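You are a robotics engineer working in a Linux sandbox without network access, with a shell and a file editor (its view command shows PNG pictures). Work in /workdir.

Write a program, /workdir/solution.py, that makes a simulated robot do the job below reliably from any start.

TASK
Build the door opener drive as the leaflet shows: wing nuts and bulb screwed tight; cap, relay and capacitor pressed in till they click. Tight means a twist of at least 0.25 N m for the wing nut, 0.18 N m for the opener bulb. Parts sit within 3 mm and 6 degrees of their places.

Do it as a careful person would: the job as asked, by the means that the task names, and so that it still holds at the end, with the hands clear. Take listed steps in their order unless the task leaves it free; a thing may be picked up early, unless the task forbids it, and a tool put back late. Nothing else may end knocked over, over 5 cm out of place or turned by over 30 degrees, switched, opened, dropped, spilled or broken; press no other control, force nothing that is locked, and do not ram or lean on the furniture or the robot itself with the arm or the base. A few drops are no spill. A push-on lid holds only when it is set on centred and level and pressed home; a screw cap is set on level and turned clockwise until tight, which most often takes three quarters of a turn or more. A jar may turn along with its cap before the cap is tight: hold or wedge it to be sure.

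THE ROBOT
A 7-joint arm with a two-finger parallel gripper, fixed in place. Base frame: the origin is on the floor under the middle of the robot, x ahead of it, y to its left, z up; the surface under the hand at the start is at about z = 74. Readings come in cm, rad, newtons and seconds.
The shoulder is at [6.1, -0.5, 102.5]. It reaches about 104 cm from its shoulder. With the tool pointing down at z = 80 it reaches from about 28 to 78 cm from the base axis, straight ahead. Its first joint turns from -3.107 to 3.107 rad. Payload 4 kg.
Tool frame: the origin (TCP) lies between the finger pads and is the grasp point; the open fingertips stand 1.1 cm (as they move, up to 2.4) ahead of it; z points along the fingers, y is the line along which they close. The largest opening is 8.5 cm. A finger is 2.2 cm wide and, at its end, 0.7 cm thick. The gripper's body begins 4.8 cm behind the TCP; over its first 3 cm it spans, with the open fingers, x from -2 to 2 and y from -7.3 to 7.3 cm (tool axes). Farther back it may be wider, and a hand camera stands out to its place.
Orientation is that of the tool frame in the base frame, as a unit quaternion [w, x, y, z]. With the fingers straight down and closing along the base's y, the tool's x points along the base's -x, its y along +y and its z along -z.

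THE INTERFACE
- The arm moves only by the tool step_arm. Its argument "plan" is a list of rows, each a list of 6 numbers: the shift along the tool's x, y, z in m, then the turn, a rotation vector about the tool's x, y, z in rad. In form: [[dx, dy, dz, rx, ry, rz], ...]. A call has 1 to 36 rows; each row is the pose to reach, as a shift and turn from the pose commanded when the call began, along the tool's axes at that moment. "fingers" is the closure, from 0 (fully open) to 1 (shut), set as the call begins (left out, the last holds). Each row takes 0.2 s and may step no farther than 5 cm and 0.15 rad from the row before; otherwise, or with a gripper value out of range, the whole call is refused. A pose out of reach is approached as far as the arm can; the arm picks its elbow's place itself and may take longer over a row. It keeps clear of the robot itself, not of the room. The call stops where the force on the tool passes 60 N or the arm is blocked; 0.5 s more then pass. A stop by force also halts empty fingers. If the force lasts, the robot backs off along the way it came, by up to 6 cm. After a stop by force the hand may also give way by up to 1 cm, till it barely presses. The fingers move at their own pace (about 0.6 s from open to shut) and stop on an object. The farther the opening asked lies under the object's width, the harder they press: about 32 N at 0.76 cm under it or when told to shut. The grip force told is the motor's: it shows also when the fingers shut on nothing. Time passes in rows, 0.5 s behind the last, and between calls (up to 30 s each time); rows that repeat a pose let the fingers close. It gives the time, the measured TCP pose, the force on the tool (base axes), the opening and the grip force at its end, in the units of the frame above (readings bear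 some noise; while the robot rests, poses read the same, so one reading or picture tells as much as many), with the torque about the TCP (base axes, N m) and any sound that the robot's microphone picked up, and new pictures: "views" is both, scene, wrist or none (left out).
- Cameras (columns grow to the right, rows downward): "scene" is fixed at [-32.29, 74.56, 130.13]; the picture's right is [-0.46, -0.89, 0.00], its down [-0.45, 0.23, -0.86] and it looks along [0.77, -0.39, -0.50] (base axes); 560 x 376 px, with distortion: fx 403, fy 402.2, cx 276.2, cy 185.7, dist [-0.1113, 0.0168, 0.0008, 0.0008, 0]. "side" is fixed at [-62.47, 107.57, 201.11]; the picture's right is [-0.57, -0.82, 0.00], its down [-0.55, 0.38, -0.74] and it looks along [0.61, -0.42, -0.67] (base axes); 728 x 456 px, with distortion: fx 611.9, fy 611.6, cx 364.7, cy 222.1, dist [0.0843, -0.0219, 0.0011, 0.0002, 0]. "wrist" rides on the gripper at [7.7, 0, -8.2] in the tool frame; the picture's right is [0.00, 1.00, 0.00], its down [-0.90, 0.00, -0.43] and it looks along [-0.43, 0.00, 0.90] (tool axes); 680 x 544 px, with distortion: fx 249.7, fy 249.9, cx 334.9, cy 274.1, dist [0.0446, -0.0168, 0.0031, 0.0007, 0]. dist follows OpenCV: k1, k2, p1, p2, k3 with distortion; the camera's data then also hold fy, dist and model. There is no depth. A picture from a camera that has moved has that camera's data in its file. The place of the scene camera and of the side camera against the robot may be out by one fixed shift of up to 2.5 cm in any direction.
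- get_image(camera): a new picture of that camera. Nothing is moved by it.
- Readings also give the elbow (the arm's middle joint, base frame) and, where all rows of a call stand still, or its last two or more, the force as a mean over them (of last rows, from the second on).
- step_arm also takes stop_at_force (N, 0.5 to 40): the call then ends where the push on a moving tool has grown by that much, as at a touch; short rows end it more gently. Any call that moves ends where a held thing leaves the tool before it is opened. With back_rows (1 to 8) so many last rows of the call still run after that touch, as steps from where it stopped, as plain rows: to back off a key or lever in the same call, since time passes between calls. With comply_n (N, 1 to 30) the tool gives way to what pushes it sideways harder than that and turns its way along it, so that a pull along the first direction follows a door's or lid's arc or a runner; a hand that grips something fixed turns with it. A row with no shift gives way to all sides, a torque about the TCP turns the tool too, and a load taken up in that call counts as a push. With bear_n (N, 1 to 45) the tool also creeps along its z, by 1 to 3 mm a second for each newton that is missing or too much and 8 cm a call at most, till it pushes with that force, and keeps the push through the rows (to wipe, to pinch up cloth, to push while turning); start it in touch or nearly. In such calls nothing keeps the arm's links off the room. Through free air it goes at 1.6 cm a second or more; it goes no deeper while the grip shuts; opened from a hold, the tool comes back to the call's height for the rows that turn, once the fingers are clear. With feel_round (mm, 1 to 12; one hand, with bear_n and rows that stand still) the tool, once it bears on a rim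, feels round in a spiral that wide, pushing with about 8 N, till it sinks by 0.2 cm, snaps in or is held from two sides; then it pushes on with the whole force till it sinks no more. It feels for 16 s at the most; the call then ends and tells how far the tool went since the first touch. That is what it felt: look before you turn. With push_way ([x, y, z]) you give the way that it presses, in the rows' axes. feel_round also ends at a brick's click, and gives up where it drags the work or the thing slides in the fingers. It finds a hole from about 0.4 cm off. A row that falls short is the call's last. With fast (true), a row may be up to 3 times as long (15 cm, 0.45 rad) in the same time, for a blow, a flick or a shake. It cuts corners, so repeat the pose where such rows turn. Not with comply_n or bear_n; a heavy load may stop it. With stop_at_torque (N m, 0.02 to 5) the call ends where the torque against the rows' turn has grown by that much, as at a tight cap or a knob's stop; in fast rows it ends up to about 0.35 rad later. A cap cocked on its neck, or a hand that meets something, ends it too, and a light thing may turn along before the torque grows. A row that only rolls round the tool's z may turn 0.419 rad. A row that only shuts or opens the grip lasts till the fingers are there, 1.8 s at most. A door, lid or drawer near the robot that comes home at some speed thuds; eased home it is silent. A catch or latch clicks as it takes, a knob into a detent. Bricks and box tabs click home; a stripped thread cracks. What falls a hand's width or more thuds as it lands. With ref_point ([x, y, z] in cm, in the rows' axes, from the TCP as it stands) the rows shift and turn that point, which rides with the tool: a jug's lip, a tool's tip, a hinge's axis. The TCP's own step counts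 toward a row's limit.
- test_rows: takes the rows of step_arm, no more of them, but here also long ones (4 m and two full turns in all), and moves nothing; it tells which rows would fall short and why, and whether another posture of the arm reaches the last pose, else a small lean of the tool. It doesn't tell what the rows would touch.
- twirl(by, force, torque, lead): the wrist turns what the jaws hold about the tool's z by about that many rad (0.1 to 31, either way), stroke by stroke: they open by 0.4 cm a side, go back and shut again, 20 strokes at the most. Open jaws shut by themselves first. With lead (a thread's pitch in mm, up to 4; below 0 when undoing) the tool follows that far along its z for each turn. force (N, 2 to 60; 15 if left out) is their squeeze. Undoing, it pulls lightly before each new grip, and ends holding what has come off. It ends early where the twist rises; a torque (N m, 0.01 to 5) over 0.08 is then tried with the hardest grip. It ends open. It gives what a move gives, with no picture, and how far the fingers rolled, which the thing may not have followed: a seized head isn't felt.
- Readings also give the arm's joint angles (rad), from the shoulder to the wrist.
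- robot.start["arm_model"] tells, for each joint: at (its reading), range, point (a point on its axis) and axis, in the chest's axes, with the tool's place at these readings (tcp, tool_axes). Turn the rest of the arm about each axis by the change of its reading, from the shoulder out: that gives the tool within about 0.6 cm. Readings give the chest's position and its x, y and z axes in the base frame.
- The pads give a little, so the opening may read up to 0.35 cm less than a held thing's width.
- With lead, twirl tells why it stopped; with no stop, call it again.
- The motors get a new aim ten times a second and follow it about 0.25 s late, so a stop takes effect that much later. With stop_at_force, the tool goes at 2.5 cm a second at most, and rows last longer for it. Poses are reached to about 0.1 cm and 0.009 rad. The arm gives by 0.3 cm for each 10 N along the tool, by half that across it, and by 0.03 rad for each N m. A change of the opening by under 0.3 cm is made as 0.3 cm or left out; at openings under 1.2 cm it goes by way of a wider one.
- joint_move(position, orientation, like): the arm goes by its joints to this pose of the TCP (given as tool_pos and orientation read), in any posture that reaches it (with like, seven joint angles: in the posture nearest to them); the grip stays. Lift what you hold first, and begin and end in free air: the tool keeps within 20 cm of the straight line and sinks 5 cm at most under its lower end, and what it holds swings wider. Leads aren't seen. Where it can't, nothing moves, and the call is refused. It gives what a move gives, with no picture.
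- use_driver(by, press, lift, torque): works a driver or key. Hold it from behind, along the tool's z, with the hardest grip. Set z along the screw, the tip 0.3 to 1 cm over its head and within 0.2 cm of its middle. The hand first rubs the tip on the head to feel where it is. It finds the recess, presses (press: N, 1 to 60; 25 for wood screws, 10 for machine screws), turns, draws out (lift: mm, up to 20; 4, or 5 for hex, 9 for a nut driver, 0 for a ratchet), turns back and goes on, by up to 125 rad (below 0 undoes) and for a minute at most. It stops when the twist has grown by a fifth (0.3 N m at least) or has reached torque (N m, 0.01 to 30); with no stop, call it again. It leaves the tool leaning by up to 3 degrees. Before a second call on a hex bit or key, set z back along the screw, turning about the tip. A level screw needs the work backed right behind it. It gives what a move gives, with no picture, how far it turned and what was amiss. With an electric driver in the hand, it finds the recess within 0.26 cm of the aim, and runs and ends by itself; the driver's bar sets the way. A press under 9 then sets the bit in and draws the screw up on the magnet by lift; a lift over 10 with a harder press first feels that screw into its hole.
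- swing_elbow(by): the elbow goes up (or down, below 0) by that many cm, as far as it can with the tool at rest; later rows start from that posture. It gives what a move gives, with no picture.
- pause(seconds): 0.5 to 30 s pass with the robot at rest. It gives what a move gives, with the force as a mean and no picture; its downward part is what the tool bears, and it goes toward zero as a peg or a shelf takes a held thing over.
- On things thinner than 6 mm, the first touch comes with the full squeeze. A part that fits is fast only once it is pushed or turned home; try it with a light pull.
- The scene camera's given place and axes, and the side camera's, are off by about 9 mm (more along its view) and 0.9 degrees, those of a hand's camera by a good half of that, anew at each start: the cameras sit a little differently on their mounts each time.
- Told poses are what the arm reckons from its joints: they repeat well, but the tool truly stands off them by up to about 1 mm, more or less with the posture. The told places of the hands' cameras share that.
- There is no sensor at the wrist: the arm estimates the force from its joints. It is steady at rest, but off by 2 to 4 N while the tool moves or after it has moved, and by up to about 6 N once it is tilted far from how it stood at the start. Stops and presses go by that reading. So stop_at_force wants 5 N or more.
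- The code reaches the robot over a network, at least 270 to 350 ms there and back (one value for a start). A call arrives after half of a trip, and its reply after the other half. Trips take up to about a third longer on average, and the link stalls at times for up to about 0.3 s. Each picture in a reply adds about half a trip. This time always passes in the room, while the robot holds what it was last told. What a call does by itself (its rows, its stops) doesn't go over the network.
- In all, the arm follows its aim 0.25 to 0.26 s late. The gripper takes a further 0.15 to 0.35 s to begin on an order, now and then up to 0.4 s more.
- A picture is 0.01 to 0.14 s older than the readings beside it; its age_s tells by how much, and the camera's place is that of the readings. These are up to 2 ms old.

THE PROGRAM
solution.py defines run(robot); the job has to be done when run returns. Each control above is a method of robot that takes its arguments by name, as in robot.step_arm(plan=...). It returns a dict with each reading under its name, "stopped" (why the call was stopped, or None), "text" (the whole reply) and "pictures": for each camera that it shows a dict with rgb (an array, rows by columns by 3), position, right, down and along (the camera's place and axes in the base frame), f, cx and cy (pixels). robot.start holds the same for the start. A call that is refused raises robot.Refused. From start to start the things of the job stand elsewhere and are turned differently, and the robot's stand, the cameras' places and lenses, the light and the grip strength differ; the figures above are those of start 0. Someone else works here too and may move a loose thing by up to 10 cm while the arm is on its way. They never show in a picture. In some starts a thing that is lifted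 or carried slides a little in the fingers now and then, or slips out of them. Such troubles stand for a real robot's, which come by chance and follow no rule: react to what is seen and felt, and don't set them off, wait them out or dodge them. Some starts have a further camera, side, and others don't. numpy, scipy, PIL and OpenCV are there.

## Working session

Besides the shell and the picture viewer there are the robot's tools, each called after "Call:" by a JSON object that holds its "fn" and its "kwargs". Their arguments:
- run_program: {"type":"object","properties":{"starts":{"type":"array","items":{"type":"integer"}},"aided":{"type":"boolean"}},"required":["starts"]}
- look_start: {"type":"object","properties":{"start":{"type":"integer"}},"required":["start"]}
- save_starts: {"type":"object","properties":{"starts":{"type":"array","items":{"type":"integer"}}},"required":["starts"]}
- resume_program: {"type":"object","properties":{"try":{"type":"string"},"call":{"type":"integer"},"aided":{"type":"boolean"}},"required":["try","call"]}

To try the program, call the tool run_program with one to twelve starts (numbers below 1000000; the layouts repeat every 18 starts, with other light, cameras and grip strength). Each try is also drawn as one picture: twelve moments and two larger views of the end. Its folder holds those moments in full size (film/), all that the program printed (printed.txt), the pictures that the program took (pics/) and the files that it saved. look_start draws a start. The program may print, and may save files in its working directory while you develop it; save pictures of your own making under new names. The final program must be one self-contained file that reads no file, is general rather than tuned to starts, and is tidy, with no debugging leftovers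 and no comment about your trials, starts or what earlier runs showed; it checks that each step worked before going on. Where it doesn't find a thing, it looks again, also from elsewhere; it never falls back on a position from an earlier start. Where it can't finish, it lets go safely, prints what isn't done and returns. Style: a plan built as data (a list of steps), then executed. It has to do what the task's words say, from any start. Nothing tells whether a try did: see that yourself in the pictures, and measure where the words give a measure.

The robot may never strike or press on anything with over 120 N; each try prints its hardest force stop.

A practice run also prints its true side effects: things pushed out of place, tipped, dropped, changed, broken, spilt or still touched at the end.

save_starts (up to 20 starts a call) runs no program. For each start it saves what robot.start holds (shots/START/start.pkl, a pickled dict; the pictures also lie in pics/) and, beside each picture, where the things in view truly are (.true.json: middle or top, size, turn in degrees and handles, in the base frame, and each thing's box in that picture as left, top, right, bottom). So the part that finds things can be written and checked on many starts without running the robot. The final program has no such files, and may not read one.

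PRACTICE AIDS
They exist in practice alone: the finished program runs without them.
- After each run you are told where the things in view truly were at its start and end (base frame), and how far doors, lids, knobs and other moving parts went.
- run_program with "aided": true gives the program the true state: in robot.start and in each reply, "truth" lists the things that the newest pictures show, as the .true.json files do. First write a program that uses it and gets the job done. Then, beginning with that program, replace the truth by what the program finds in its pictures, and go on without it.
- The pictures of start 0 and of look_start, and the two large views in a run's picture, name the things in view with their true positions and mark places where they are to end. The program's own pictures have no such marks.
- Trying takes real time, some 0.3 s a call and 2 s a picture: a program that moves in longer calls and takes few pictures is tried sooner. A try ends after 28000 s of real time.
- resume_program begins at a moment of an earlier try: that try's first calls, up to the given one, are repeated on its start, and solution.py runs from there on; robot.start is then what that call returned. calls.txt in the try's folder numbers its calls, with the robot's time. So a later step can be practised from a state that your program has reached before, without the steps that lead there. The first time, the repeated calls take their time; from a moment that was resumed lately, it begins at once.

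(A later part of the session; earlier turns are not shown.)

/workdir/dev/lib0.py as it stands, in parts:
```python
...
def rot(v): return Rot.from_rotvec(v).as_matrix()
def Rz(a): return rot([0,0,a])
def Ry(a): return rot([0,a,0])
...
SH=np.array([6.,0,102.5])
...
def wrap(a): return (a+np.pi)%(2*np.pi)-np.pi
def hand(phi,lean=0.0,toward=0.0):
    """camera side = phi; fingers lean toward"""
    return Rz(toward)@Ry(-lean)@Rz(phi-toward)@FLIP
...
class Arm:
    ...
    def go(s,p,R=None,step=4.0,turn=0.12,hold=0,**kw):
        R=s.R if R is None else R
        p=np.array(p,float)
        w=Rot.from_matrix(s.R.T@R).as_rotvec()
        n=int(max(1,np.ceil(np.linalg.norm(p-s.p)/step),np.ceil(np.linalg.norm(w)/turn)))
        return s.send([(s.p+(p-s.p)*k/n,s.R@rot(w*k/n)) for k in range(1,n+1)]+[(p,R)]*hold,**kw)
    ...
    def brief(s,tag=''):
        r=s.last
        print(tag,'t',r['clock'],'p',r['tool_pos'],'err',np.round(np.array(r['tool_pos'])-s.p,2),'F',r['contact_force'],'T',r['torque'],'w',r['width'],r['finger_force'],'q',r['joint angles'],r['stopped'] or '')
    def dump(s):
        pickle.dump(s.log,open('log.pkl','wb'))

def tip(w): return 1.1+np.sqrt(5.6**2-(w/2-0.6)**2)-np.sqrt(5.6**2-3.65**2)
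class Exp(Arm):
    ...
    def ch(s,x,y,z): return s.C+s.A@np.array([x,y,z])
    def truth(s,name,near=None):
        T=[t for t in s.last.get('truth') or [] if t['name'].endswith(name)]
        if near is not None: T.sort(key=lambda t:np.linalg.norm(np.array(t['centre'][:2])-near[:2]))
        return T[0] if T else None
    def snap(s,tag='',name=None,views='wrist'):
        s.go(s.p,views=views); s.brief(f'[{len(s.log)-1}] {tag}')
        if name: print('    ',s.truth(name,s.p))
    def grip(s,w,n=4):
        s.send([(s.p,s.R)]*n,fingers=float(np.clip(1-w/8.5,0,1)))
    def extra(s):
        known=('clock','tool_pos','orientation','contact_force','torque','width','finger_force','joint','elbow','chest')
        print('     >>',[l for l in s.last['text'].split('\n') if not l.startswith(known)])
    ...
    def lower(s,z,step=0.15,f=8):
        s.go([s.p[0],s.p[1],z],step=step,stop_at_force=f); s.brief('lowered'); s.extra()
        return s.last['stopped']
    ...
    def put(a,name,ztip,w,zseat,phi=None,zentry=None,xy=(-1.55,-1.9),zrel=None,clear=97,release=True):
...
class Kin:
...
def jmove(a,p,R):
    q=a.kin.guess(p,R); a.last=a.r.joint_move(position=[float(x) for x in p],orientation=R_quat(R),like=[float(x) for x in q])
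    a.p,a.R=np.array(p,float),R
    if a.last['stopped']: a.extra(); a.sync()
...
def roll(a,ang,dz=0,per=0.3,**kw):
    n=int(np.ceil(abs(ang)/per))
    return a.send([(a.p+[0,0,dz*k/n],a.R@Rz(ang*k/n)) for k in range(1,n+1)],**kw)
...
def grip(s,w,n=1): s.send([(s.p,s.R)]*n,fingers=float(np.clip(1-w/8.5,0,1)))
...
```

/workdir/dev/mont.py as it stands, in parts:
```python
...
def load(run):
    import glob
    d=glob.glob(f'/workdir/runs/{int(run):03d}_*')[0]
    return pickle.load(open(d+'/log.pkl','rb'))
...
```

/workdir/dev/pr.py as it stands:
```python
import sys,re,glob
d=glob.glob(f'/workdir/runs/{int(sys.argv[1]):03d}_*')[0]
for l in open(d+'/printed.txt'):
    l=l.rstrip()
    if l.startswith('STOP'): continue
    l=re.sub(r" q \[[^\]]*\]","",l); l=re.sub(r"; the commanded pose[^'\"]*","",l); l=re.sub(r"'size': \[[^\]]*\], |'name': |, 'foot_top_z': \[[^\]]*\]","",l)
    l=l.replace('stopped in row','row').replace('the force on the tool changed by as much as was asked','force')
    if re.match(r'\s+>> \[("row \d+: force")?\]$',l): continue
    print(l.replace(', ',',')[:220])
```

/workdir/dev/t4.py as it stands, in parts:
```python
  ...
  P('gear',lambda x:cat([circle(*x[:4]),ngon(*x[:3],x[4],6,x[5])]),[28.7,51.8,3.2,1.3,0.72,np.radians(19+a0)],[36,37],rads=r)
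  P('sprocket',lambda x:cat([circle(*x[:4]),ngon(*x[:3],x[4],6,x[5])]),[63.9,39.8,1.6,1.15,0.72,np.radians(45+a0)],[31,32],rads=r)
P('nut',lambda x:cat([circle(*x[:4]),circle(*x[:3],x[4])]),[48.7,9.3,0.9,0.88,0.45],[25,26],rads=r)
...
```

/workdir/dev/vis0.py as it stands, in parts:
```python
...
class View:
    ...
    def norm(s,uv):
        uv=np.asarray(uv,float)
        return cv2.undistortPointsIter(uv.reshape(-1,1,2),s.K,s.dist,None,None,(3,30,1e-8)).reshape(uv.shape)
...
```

View /workdir/pics/a.png

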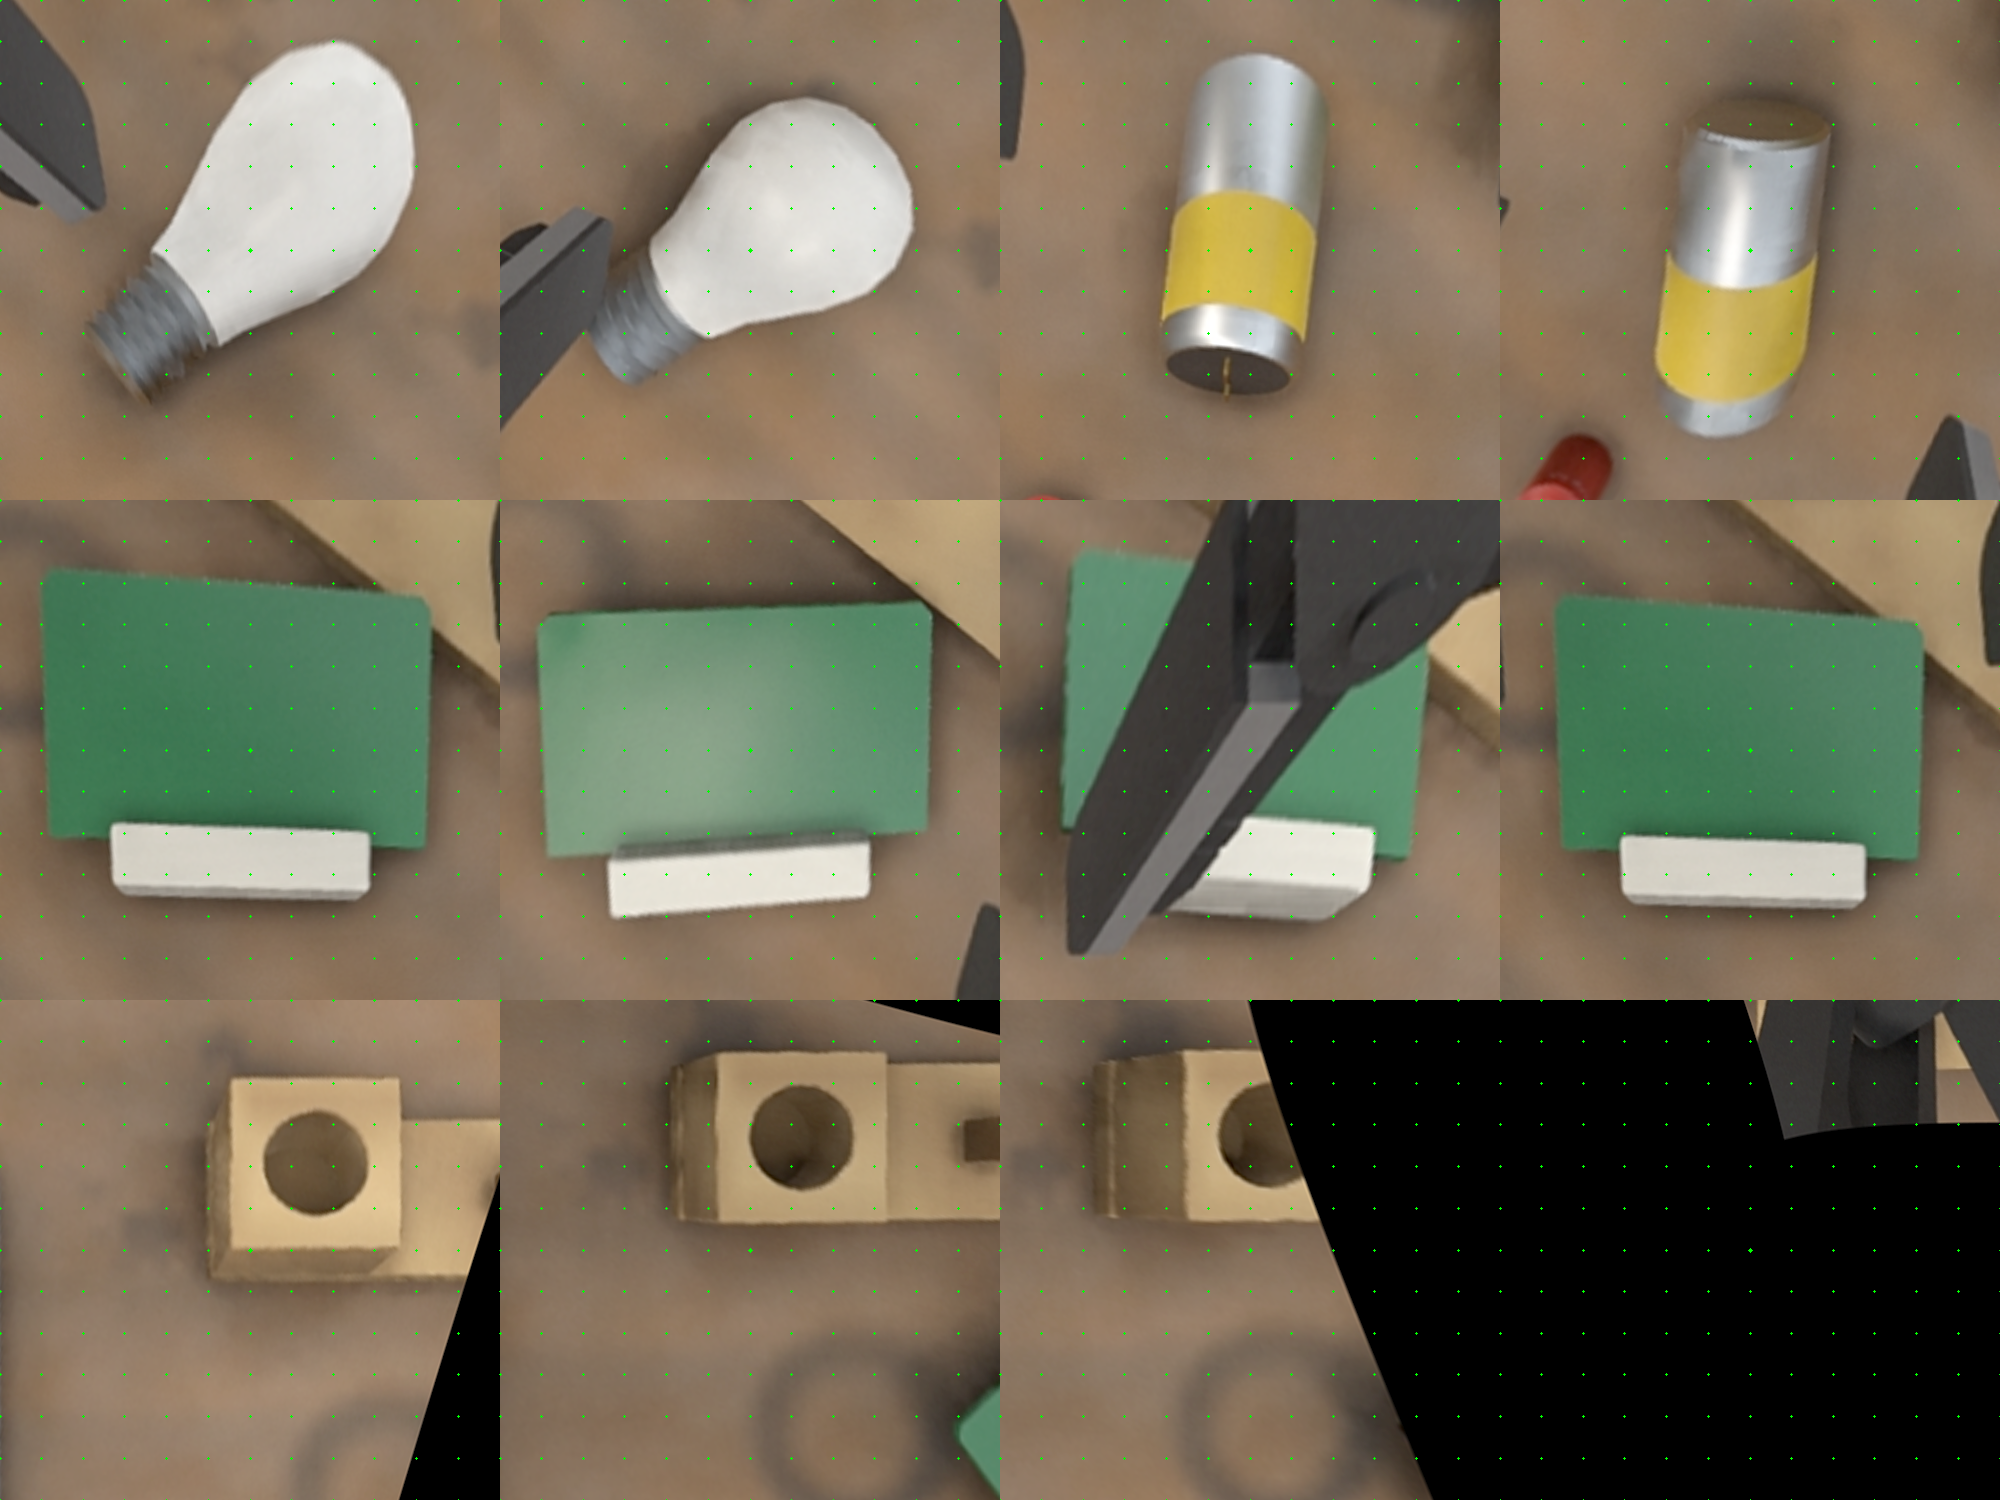

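```bash
cd /workdir; tail -1 runs/009_start5/calls.txt; cat >> dev/lib0.py <<'EOF'
def pull_in(p,R,d=71.0):
    p=np.array(p,float); w=p-30.95*R[:,2]-SH; h=np.sqrt(d*d-w[2]**2); r=np.hypot(*w[:2])
    if r>h: p[:2]-=w[:2]/r*(r-h)
    return p
def up(s,z): s.go(pull_in([s.p[0],s.p[1],z],s.R))
def over(s,p,R,z=93):
    if s.p[2]<z-0.5: s.up(z)
    jmove(s,pull_in([p[0],p[1],z],R),R)
Exp.up=up; Exp.over=over
def guess(s,p,R):
    w=np.array(p)-30.95*R[:,2]-SH; d=np.linalg.norm(w); a=np.arctan2(w[1],w[0]); L1,L2=42.08,31.43
    c=(d*d-L1*L1-L2*L2)/(2*L1*L2)
    if abs(c)>1: return None
    q4=np.arccos(c); q2=np.arccos(w[2]/d)-np.arctan2(L2*np.sin(q4),L1+L2*c)
    F=(Rz(a)@Ry(q2+q4)).T@R
    q6=np.arccos(np.clip(F[2,2],-1,1)); t=np.arctan2(F[1,2],F[0,2])
    if abs(t)>2.0: t=wrap(t+np.pi); q6=-q6
    G=(Rz(t)@Ry(q6)).T@F
    return np.array([a,q2,0,q4,-t,q6,wrap(np.pi-np.arctan2(G[1,0],G[0,0]))])
Kin.guess=guess
def grasp(s,p,R,w,name,gap=1.6,z=93):
    p=np.array(p,float); pre=p-R[:,2]*4
    s.over(pre,R,z); s.go(pre,fingers=1-min(8.5,w+gap)/8.5); s.snap('before',name)
    s.go(p,step=1.0,stop_at_force=10); s.grip(0); s.snap('gripped',name)
    s.go(pull_in(p+[0,0,3],R,72.5),step=1.5); s.snap('lifted',name)
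Exp.grasp=grasp
def press(a,name,f=30,deep=1.5,way=None):
    a.go(a.p+[0,0,-deep],step=0.1,stop_at_force=f); a.brief('pressed'); a.extra(); a.snap('pressed',name)
Exp.press=press
EOF
cat > solution.py <<'EOF'
exec(open('/workdir/dev/lib0.py').read())
def run(robot):
    a=Exp(robot); D=np.radians; a.kin=Kin(pickle.load(open('/workdir/shots/5/start.pkl','rb')))
    U=lambda t:np.array([np.cos(D(t)),np.sin(D(t)),0]); ez=np.array([0,0,1.])
    a.grasp([37.6,18.6,74+1.0+tip(0.4)],hand(D(-50)),0.4,'nut'); a.put('nut',1.0,0.4,9.0,zentry=9.3,xy=(-7.35,-1.9),release=False,phi=D(45+100),clear=93)
    for k in range(12):
        a.roll(np.pi,per=0.3,dz=-0.06,stop_at_torque=0.5); a.brief('turn'); a.extra(); st=a.last['stopped']; print(a.truth('nut',a.p))
        if st: break
        a.grip(4.8); a.roll(-np.pi,per=0.4); a.grip(0)
    a.snap('tight','nut')
    for k in range(3):
        a.roll(D(5),per=0.03); a.brief('more')
    a.grip(4.0); a.snap('open','nut')
    a.grasp([63.8,39.8,74+0.75+tip(2.3)],hand(D(45)),2.3,'sprocket'); a.put('sprocket',0.75,2.3,9.45,zentry=12.3,phi=D(35),clear=93)
    a.grasp([57.15,-2.8,74+0.6+tip(1.8)],hand(D(-30)),1.8,'cap'); a.put('cap',0.6,1.8,11.2,zentry=12.3,clear=93,release=False,zrel=11.9)
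    a.press('cap',25); a.grip(3); a.up(93); a.snap('done','cap')
    # relay
    R=hand(D(21),D(14),D(21)); g=np.array([79.3,-2.5,74+2.3]); off=-R[:,2]*(tip(2.8)-0.7)
    a.grasp(g+off,R,2.8,'relay')
    T=Rz(D(135-21)); p=a.ch(-12.45,-5.95,2.3+1.55+0.5)+T@off
    a.over(p,T@R); a.go(p+[0,0,1]); a.go(p,step=0.5); a.snap('above','relay'); a.lower(p[2]-2); a.snap('low','relay'); a.press('relay',25); a.grip(4); a.up(93); a.snap('done','relay')
    # capacitor
    R=hand(D(83),D(50),D(83)); c=np.array([62.1,4.1,75.7]); d=U(-97); p=c+1.3*d-R[:,2]*(tip(3.4)-1.0)
    a.grasp(p,R,3.4,'capacitor')
    T=Rz(D(-65+97))@rot(np.cross(d,ez)*np.pi/2); print((T@R).round(2))
    if (T@R)[:,2]@U(-65)>0: T=Rz(np.pi)@T
    q=a.ch(11.4,-5.35,2.35+3.1+0.5)+T@(p-c)
    a.over(q,T@R); a.go(q+[0,0,1]); a.go(q,step=0.5); a.snap('above','capacitor',views='both'); a.lower(q[2]-2.8); a.snap('low','capacitor'); a.press('capacitor',25)
    a.grip(4.6); a.go(a.p-a.R[:,2]*4); a.snap('done','capacitor'); a.up(93)
    a.dump()
EOF
```

```text
248 516.1 s step_arm
```

Call:
{"fn": "resume_program", "kwargs": {"try": "009_start5", "call": 248, "aided": true}}

```text
start 5: the program ran to its end; ended at 796 s after 136 calls; force stops 0; side effects: none; picture: runs/010_start5/film.png
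truly, at the start (base frame, cm): flanged bearing middle [22.7, 43.0, 75.0], turned 102.0 degrees; flanged bearing middle [43.1, 60.5, 75.0], turned -41.0 degrees; drive shaft middle [37.8, 59.0, 80.4], turned -45.0 degrees; nylon gear middle [28.7, 51.8, 75.6], turned 19.0 degrees; shaft spacer middle [13.2, 63.2, 74.6], turned 59.0 degrees; bearing bridge middle [24.4, 63.3, 75.3], turned 45.0 degrees; chain sprocket middle [63.9, 39.8, 74.8], turned 45.0 degrees; control board middle [73.3, 10.0, 74.8], turned -6.0 degrees; wing nut middle [48.7, 9.3, 75.0], turned 137.0 degrees; wing nut middle [37.7, 18.6, 75.0], turned 130.0 degrees; shaft cap middle [57.2, -2.8, 74.8], turned 69.0 degrees; motor capacitor middle [62.1, 4.1, 75.7], turned -97.0 degrees; motor relay middle [79.3, -2.5, 75.5], turned -159.0 degrees; opener bulb middle [85.3, 26.9, 75.9], turned 171.0 degrees
truly, at the end (base frame, cm): flanged bearing middle [45.8, 33.6, 82.4], turned -26.0 degrees; drive shaft middle [45.8, 33.6, 80.3], turned -25.0 degrees; nylon gear middle [45.8, 33.6, 78.5], turned 37.0 degrees; shaft spacer middle [45.8, 33.6, 80.7], turned 43.0 degrees; bearing bridge middle [45.8, 33.6, 82.2], turned 134.0 degrees; chain sprocket middle [45.8, 33.7, 84.3], turned 35.0 degrees; control board middle [73.3, 10.0, 74.8], turned -6.0 degrees; wing nut middle [49.9, 29.6, 83.6], turned 141.0 degrees; wing nut middle [41.7, 37.8, 83.6], turned 147.0 degrees; shaft cap middle [45.8, 33.6, 86.0], turned 145.0 degrees; motor capacitor middle [52.5, 22.2, 77.6], turned -65.0 degrees; motor relay middle [35.4, 38.4, 76.5], turned -45.0 degrees; opener bulb middle [85.3, 26.9, 75.9], turned 171.0 degrees; opener chassis middle [48.1, 33.9, 78.6], turned -45.0 degrees
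': -7.0, 'tilt': 90, 'foot_top_z': [74.0, 77.4]}
[29] lifted t 766.4 p [61.84, 1.76, 79.54] err [ 0.02 -0.03 -0.02] F [0.3, -1.0, -2.6] T [0.05, 0.04, 0.05] w 3.39 39.9 q [-0.419, 1.059, -0.049, 1.368, -0.869, 1.189, 2.379] 
     {'name': 'motor capacitor', 'centre': [62.3, 4.1, 78.7], 'size': [3.4, 3.4, 6.2], 'yaw': 4.0, 'tilt': 90, 'foot_top_z': [77.0, 80.4]}
[[-0.32  0.91  0.27]
 [ 0.69  0.42 -0.58]
 [-0.64  0.   -0.77]]
[30] above t 782.2 p [52.75, 21.31, 82.29] err [ 0.02 -0.    0.01] F [0.1, 0.6, -1.1] T [-0.22, 0.08, 0.03] w 3.39 39.5 q [0.058, 0.909, 0.0, 1.456, -0.703, 1.183, -0.778] 
     {'name': 'motor capacitor', 'centre': [52.6, 22.0, 79.7], 'size': [3.4, 3.4, 6.2], 'yaw': -65.0, 'tilt': 1, 'foot_top_z': [76.6, 82.8]}
STOP stopped in row 6: the force on the tool changed by as much as was asked; the commanded pose now lies on the row's line, as far along as the tool got []
lowered t 784.6 p [52.72, 21.41, 82.06] err [0. 0. 0.] F [-0.8, 1.4, 0.3] T [-0.24, 0.18, -0.04] w 3.39 39.7 q [0.054, 0.916, -0.003, 1.452, -0.705, 1.185, -0.773] stopped in row 6: the force on the tool changed by as much as was asked; the commanded pose now lies on the row's line, as far along as the tool got
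     >> ["stopped in row 6: the force on the tool changed by as much as was asked; the commanded pose now lies on the row's line, as far along as the tool got"]
[31] low t 785.5 p [52.72, 21.43, 82.06] err [0.   0.02 0.  ] F [-0.3, 2.6, 1.7] T [-0.19, 0.19, -0.06] w 3.39 39.4 q [0.058, 0.916, -0.002, 1.45, -0.703, 1.185, -0.777] 
     {'name': 'motor capacitor', 'centre': [52.6, 22.1, 79.5], 'size': [3.4, 3.4, 6.2], 'yaw': -65.0, 'tilt': 1, 'foot_top_z': [76.4, 82.6]}
pressed t 789.5 p [52.65, 21.43, 80.48] err [-0.07  0.02 -0.08] F [-2.3, 2.9, 0.2] T [0.08, 0.04, 0.06] w 3.39 39.8 q [0.056, 0.944, -0.005, 1.452, -0.709, 1.164, -0.759] 
     >> []
[32] pressed t 790.4 p [52.65, 21.43, 80.46] err [-0.07  0.02 -0.1 ] F [-2.3, 2.9, -0.1] T [0.1, 0.04, 0.03] w 3.39 39.6 q [0.056, 0.944, -0.005, 1.452, -0.709, 1.164, -0.759] 
     {'name': 'motor capacitor', 'centre': [52.5, 22.1, 77.9], 'size': [3.4, 3.4, 6.2], 'yaw': -65.0, 'tilt': 1, 'foot_top_z': [74.8, 81.0]}
[33] done t 794.5 p [53.83, 18.95, 83.59] err [ 0.01 -0.11 -0.01] F [1.3, 0.6, -0.2] T [-0.16, 0.14, 0.15] w 4.56 0.1 q [0.024, 0.902, 0.014, 1.408, -0.675, 1.246, -0.782] 
     {'name': 'motor capacitor', 'centre': [52.5, 22.2, 77.6], 'size': [3.4, 3.4, 6.2], 'yaw': -65.0, 'tilt': 0, 'foot_top_z': [74.5, 80.7]}
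```

```bash
cd /workdir; python3 dev/pr.py 10 | grep -v -E "before|lifted" | sed -e 's/err \[[^]]*\]//' | cut -c1-160
```

```text
     {'wing nut','centre': [37.7,18.6,75.0],'yaw': 130.0,'tilt': 0}
[1] gripped t 531.0 p [37.6,18.59,77.41]  F [-0.3,-0.4,-0.1] T [-0.02,-0.02,-0.09] w 0.39 36.8
     {'wing nut','centre': [37.7,18.7,75.0],'yaw': 130.0,'tilt': 0}
     {'wing nut','centre': [37.7,18.7,78.0],'yaw': 130.0,'tilt': 0}
[3] above t 548.2 p [41.56,37.82,87.12]  F [1.9,-2.2,0.3] T [0.18,0.39,0.07] w 0.39 36.1
     {'wing nut','centre': [41.9,37.7,84.8],'yaw': -35.0,'tilt': 1}
lowered t 550.9 p [41.56,37.85,86.68]  F [-0.8,-1.9,-0.1] T [0.1,-0.04,0.12] w 0.39 35.9 row 8: force's line,as far along as the tool got
     >> ["row 8: force's line,as far along as the tool got"]
   bottom at 9.24
[4] seated t 551.8 p [41.57,37.86,86.68]  F [-0.9,-1.7,-0.5] T [0.09,-0.06,0.1] w 0.39 36.1
     {'wing nut','centre': [41.9,37.8,84.3],'yaw': -35.0,'tilt': 0}
turn t 555.5 p [41.53,37.72,86.49]  F [0.7,-3.4,-3.2] T [0.14,0.14,-0.06] w 0.39 36.6
{'wing nut','centre': [41.7,37.8,84.1],'yaw': 145.0,'tilt': 0}
turn t 565.6 p [41.46,37.76,86.42]  F [0.3,-1.1,-1.4] T [-0.21,0.05,0.03] w 0.39 36.2
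{'wing nut','centre': [41.7,37.8,84.0],'yaw': -35.0,'tilt': 0}
turn t 576.2 p [41.41,37.81,86.42]  F [-2.1,-3.7,-1.6] T [0.35,0.29,0.09] w 0.39 36.2
{'wing nut','centre': [41.7,37.8,84.0],'yaw': 145.0,'tilt': 0}
turn t 586.5 p [41.39,37.82,86.36]  F [-3.6,-3.7,-1.8] T [0.12,0.06,-0.05] w 0.39 36.7
{'wing nut','centre': [41.7,37.8,83.9],'yaw': -35.0,'tilt': 0}
turn t 596.5 p [41.41,37.82,86.28]  F [-3.1,-4.3,0.1] T [0.14,0.12,-0.02] w 0.39 35.9
{'wing nut','centre': [41.7,37.8,83.8],'yaw': 145.0,'tilt': 0}
turn t 606.3 p [41.35,37.84,86.21]  F [-3.5,-3.8,-0.2] T [-0.01,0.16,0.06] w 0.39 35.7
{'wing nut','centre': [41.7,37.8,83.8],'yaw': -35.0,'tilt': 0}
turn t 617.2 p [41.37,37.83,86.16]  F [-2.4,-3.0,-0.7] T [-0.02,0.44,0.15] w 0.39 36.5
{'wing nut','centre': [41.7,37.8,83.7],'yaw': 145.0,'tilt': 0}
turn t 628.0 p [41.38,37.81,86.12]  F [-3.6,-3.9,-1.4] T [0.14,0.17,-0.07] w 0.39 36.1
{'wing nut','centre': [41.7,37.8,83.6],'yaw': -35.0,'tilt': 0}
turn t 638.6 p [41.41,37.8,86.05]  F [-3.1,-1.5,-1.6] T [-0.18,-0.32,-0.16] w 0.39 36.3 row 11: the torque grew by the amount asked
     >> ['row 11: the torque grew by the amount asked']
{'wing nut','centre': [41.7,37.8,83.6],'yaw': 153.0,'tilt': 0}
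[5] tight t 639.6 p [41.41,37.8,86.05]  F [-2.7,-0.8,-1.2] T [0.07,0.14,-0.14] w 0.39 36.5
     {'wing nut','centre': [41.7,37.8,83.6],'yaw': 153.0,'tilt': 0}
more t 641.1 p [41.41,37.8,86.05]  F [-0.8,-1.4,-0.1] T [0.11,0.03,0.84] w 0.48 36.5
more t 642.5 p [41.42,37.8,86.05]  F [1.2,-1.9,-1.2] T [0.11,-0.08,0.83] w 0.56 38.2
more t 643.8 p [41.42,37.8,86.05]  F [0.6,-1.7,-0.9] T [0.22,0.3,0.92] w 0.64 39.0
[6] open t 646.2 p [41.42,37.8,86.05]  F [0.9,-1.2,-1.2] T [0.08,0.15,-0.1] w 4.0 0.1
     {'wing nut','centre': [41.7,37.8,83.6],'yaw': 147.0,'tilt': 0}
     {'chain sprocket','centre': [63.9,39.8,74.8],'yaw': 45.0,'tilt': 0}
[8] gripped t 660.0 p [63.79,39.78,77.2]  F [1.1,-0.3,0.0] T [-0.15,0.08,0.01] w 2.41 39.7
     {'chain sprocket','centre': [64.0,39.7,74.8],'yaw': 45.0,'tilt': 0}
     {'chain sprocket','centre': [64.0,39.7,77.8],'yaw': 45.0,'tilt': 0}
[10] above t 670.4 p [45.65,33.74,89.88]  F [0.6,-1.0,-0.9] T [0.08,0.07,-0.01] w 2.41 40.2
     {'chain sprocket','centre': [45.8,33.7,87.5],'yaw': 35.0,'tilt': 0}
lowered t 676.8 p [45.66,33.74,86.72]  F [-0.2,-0.9,-0.6] T [0.08,-0.02,-0.08] w 2.41 39.9 row 25: force's line,as far along as the tool got
     >> ["row 25: force's line,as far along as the tool got"]
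   bottom at 9.54
[11] seated t 677.7 p [45.66,33.74,86.72]  F [0.0,-0.9,-0.8] T [0.07,-0.04,-0.11] w 2.41 40.3
     {'chain sprocket','centre': [45.8,33.7,84.3],'yaw': 35.0,'tilt': 0}
[12] released t 681.8 p [45.6,33.71,90.69]  F [-1.1,-0.6,-1.3] T [-0.06,-0.16,-0.21] w 3.28 0.1
     {'chain sprocket','centre': [45.8,33.7,84.3],'yaw': 35.0,'tilt': 0}
     {'shaft cap','centre': [57.2,-2.8,74.8],'yaw': 69.0,'tilt': 0}
[14] gripped t 693.2 p [57.16,-2.79,77.02]  F [0.6,-2.2,-0.9] T [0.38,0.07,-0.01] w 1.76 39.8
     {'shaft cap','centre': [57.1,-2.8,74.8],'yaw': 69.0,'tilt': 0}
     {'shaft cap','centre': [57.1,-2.8,77.8],'yaw': 69.0,'tilt': 0}
[16] above t 703.2 p [45.64,33.68,89.74]  F [-0.9,-0.9,-0.7] T [0.09,-0.15,0.06] w 1.76 40.1
     {'shaft cap','centre': [45.7,33.5,87.5],'yaw': 144.0,'tilt': 0}
lowered t 705.3 p [45.67,33.7,88.92]  F [-0.8,-1.0,-0.9] T [0.13,-0.2,0.07] w 1.76 40.0
   bottom at 11.88
[17] seated t 706.3 p [45.68,33.71,88.96]  F [-0.9,-1.1,-0.9] T [0.13,-0.19,0.07] w 1.76 39.5
     {'shaft cap','centre': [45.8,33.6,86.7],'yaw': 144.0,'tilt': 0}
pressed t 710.2 p [45.75,33.8,88.19]  F [-1.3,-1.7,9.8] T [0.13,0.11,0.04] w 1.76 40.2
     >> ['heard: snap']
[18] pressed t 711.2 p [45.74,33.8,88.19]  F [-1.2,-1.7,9.6] T [0.13,0.13,0.03] w 1.76 39.9
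     {'shaft cap','centre': [45.8,33.7,86.0],'yaw': 145.0,'tilt': 0}
[19] done t 715.4 p [45.64,33.7,92.99]  F [0.6,-0.9,-1.0] T [0.09,0.02,0.0] w 2.97 0.1
     {'shaft cap','centre': [45.8,33.6,86.0],'yaw': 145.0,'tilt': 0}
     {'motor relay','centre': [79.3,-2.5,75.5],'yaw': -159.0,'tilt': 0}
[21] gripped t 726.6 p [78.95,-2.66,77.98]  F [0.2,-1.4,0.1] T [0.22,-0.1,0.01] w 2.8 39.8
     {'motor relay','centre': [79.4,-2.8,75.5],'yaw': -159.0,'tilt': 0}
     {'motor relay','centre': [79.4,-2.8,78.4],'yaw': -159.0,'tilt': 0}
[23] above t 739.0 p [35.37,38.27,80.02]  F [0.3,-2.4,-1.3] T [0.26,0.05,-0.05] w 2.8 39.2
     {'motor relay','centre': [35.5,38.5,77.5],'yaw': -45.0,'tilt': 1}
lowered t 742.0 p [35.34,38.25,79.2]  F [-1.2,-1.2,0.1] T [0.07,-0.07,-0.01] w 2.8 39.8 row 10: force's line,as far along as the tool got
     >> ["row 10: force's line,as far along as the tool got"]
[24] low t 742.9 p [35.34,38.25,79.2]  F [-1.1,-1.0,0.0] T [0.07,-0.04,-0.02] w 2.8 39.9
     {'motor relay','centre': [35.4,38.5,76.6],'yaw': -45.0,'tilt': 1}
pressed t 747.0 p [35.32,38.21,79.08]  F [1.2,-0.9,0.6] T [0.08,0.23,0.12] w 2.8 39.5 row 15: force's line,as far along as the tool got
     >> ['heard: snap',"row 15: force's line,as far along as the tool got"]
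[25] pressed t 748.0 p [35.32,38.21,79.08]  F [-1.0,-0.9,0.2] T [0.08,0.46,0.11] w 2.8 39.5
     {'motor relay','centre': [35.4,38.4,76.5],'yaw': -45.0,'tilt': 0}
[26] done t 752.0 p [35.31,38.22,92.99]  F [-0.1,-1.6,0.2] T [0.16,-0.14,-0.09] w 3.95 0.0
     {'motor relay','centre': [35.4,38.4,76.5],'yaw': -45.0,'tilt': 0}
     {'motor capacitor','centre': [62.1,4.1,75.7],'yaw': -97.0,'tilt': 90}
[28] gripped t 764.1 p [61.81,1.75,76.56]  F [0.9,-0.4,-0.5] T [0.04,0.01,0.04] w 3.39 39.4
     {'motor capacitor','centre': [62.3,4.1,75.7],'yaw': -7.0,'tilt': 90}
     {'motor capacitor','centre': [62.3,4.1,78.7],'yaw': 4.0,'tilt': 90}
[[-0.32  0.91  0.27]
 [ 0.69  0.42 -0.58]
 [-0.64  0.   -0.77]]
[30] above t 782.2 p [52.75,21.31,82.29]  F [0.1,0.6,-1.1] T [-0.22,0.08,0.03] w 3.39 39.5
     {'motor capacitor','centre': [52.6,22.0,79.7],'yaw': -65.0,'tilt': 1}
lowered t 784.6 p [52.72,21.41,82.06]  F [-0.8,1.4,0.3] T [-0.24,0.18,-0.04] w 3.39 39.7 row 6: force's line,as far along as the tool got
     >> ["row 6: force's line,as far along as the tool got"]
[31] low t 785.5 p [52.72,21.43,82.06]  F [-0.3,2.6,1.7] T [-0.19,0.19,-0.06] w 3.39 39.4
     {'motor capacitor','centre': [52.6,22.1,79.5],'yaw': -65.0,'tilt': 1}
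pressed t 789.5 p [52.65,21.43,80.48]  F [-2.3,2.9,0.2] T [0.08,0.04,0.06] w 3.39 39.8
[32] pressed t 790.4 p [52.65,21.43,80.46]  F [-2.3,2.9,-0.1] T [0.1,0.04,0.03] w 3.39 39.6
     {'motor capacitor','centre': [52.5,22.1,77.9],'yaw': -65.0,'tilt': 1}
[33] done t 794.5 p [53.83,18.95,83.59]  F [1.3,0.6,-0.2] T [-0.16,0.14,0.15] w 4.56 0.1
     {'motor capacitor','centre': [52.5,22.2,77.6],'yaw': -65.0,'tilt': 0}
```

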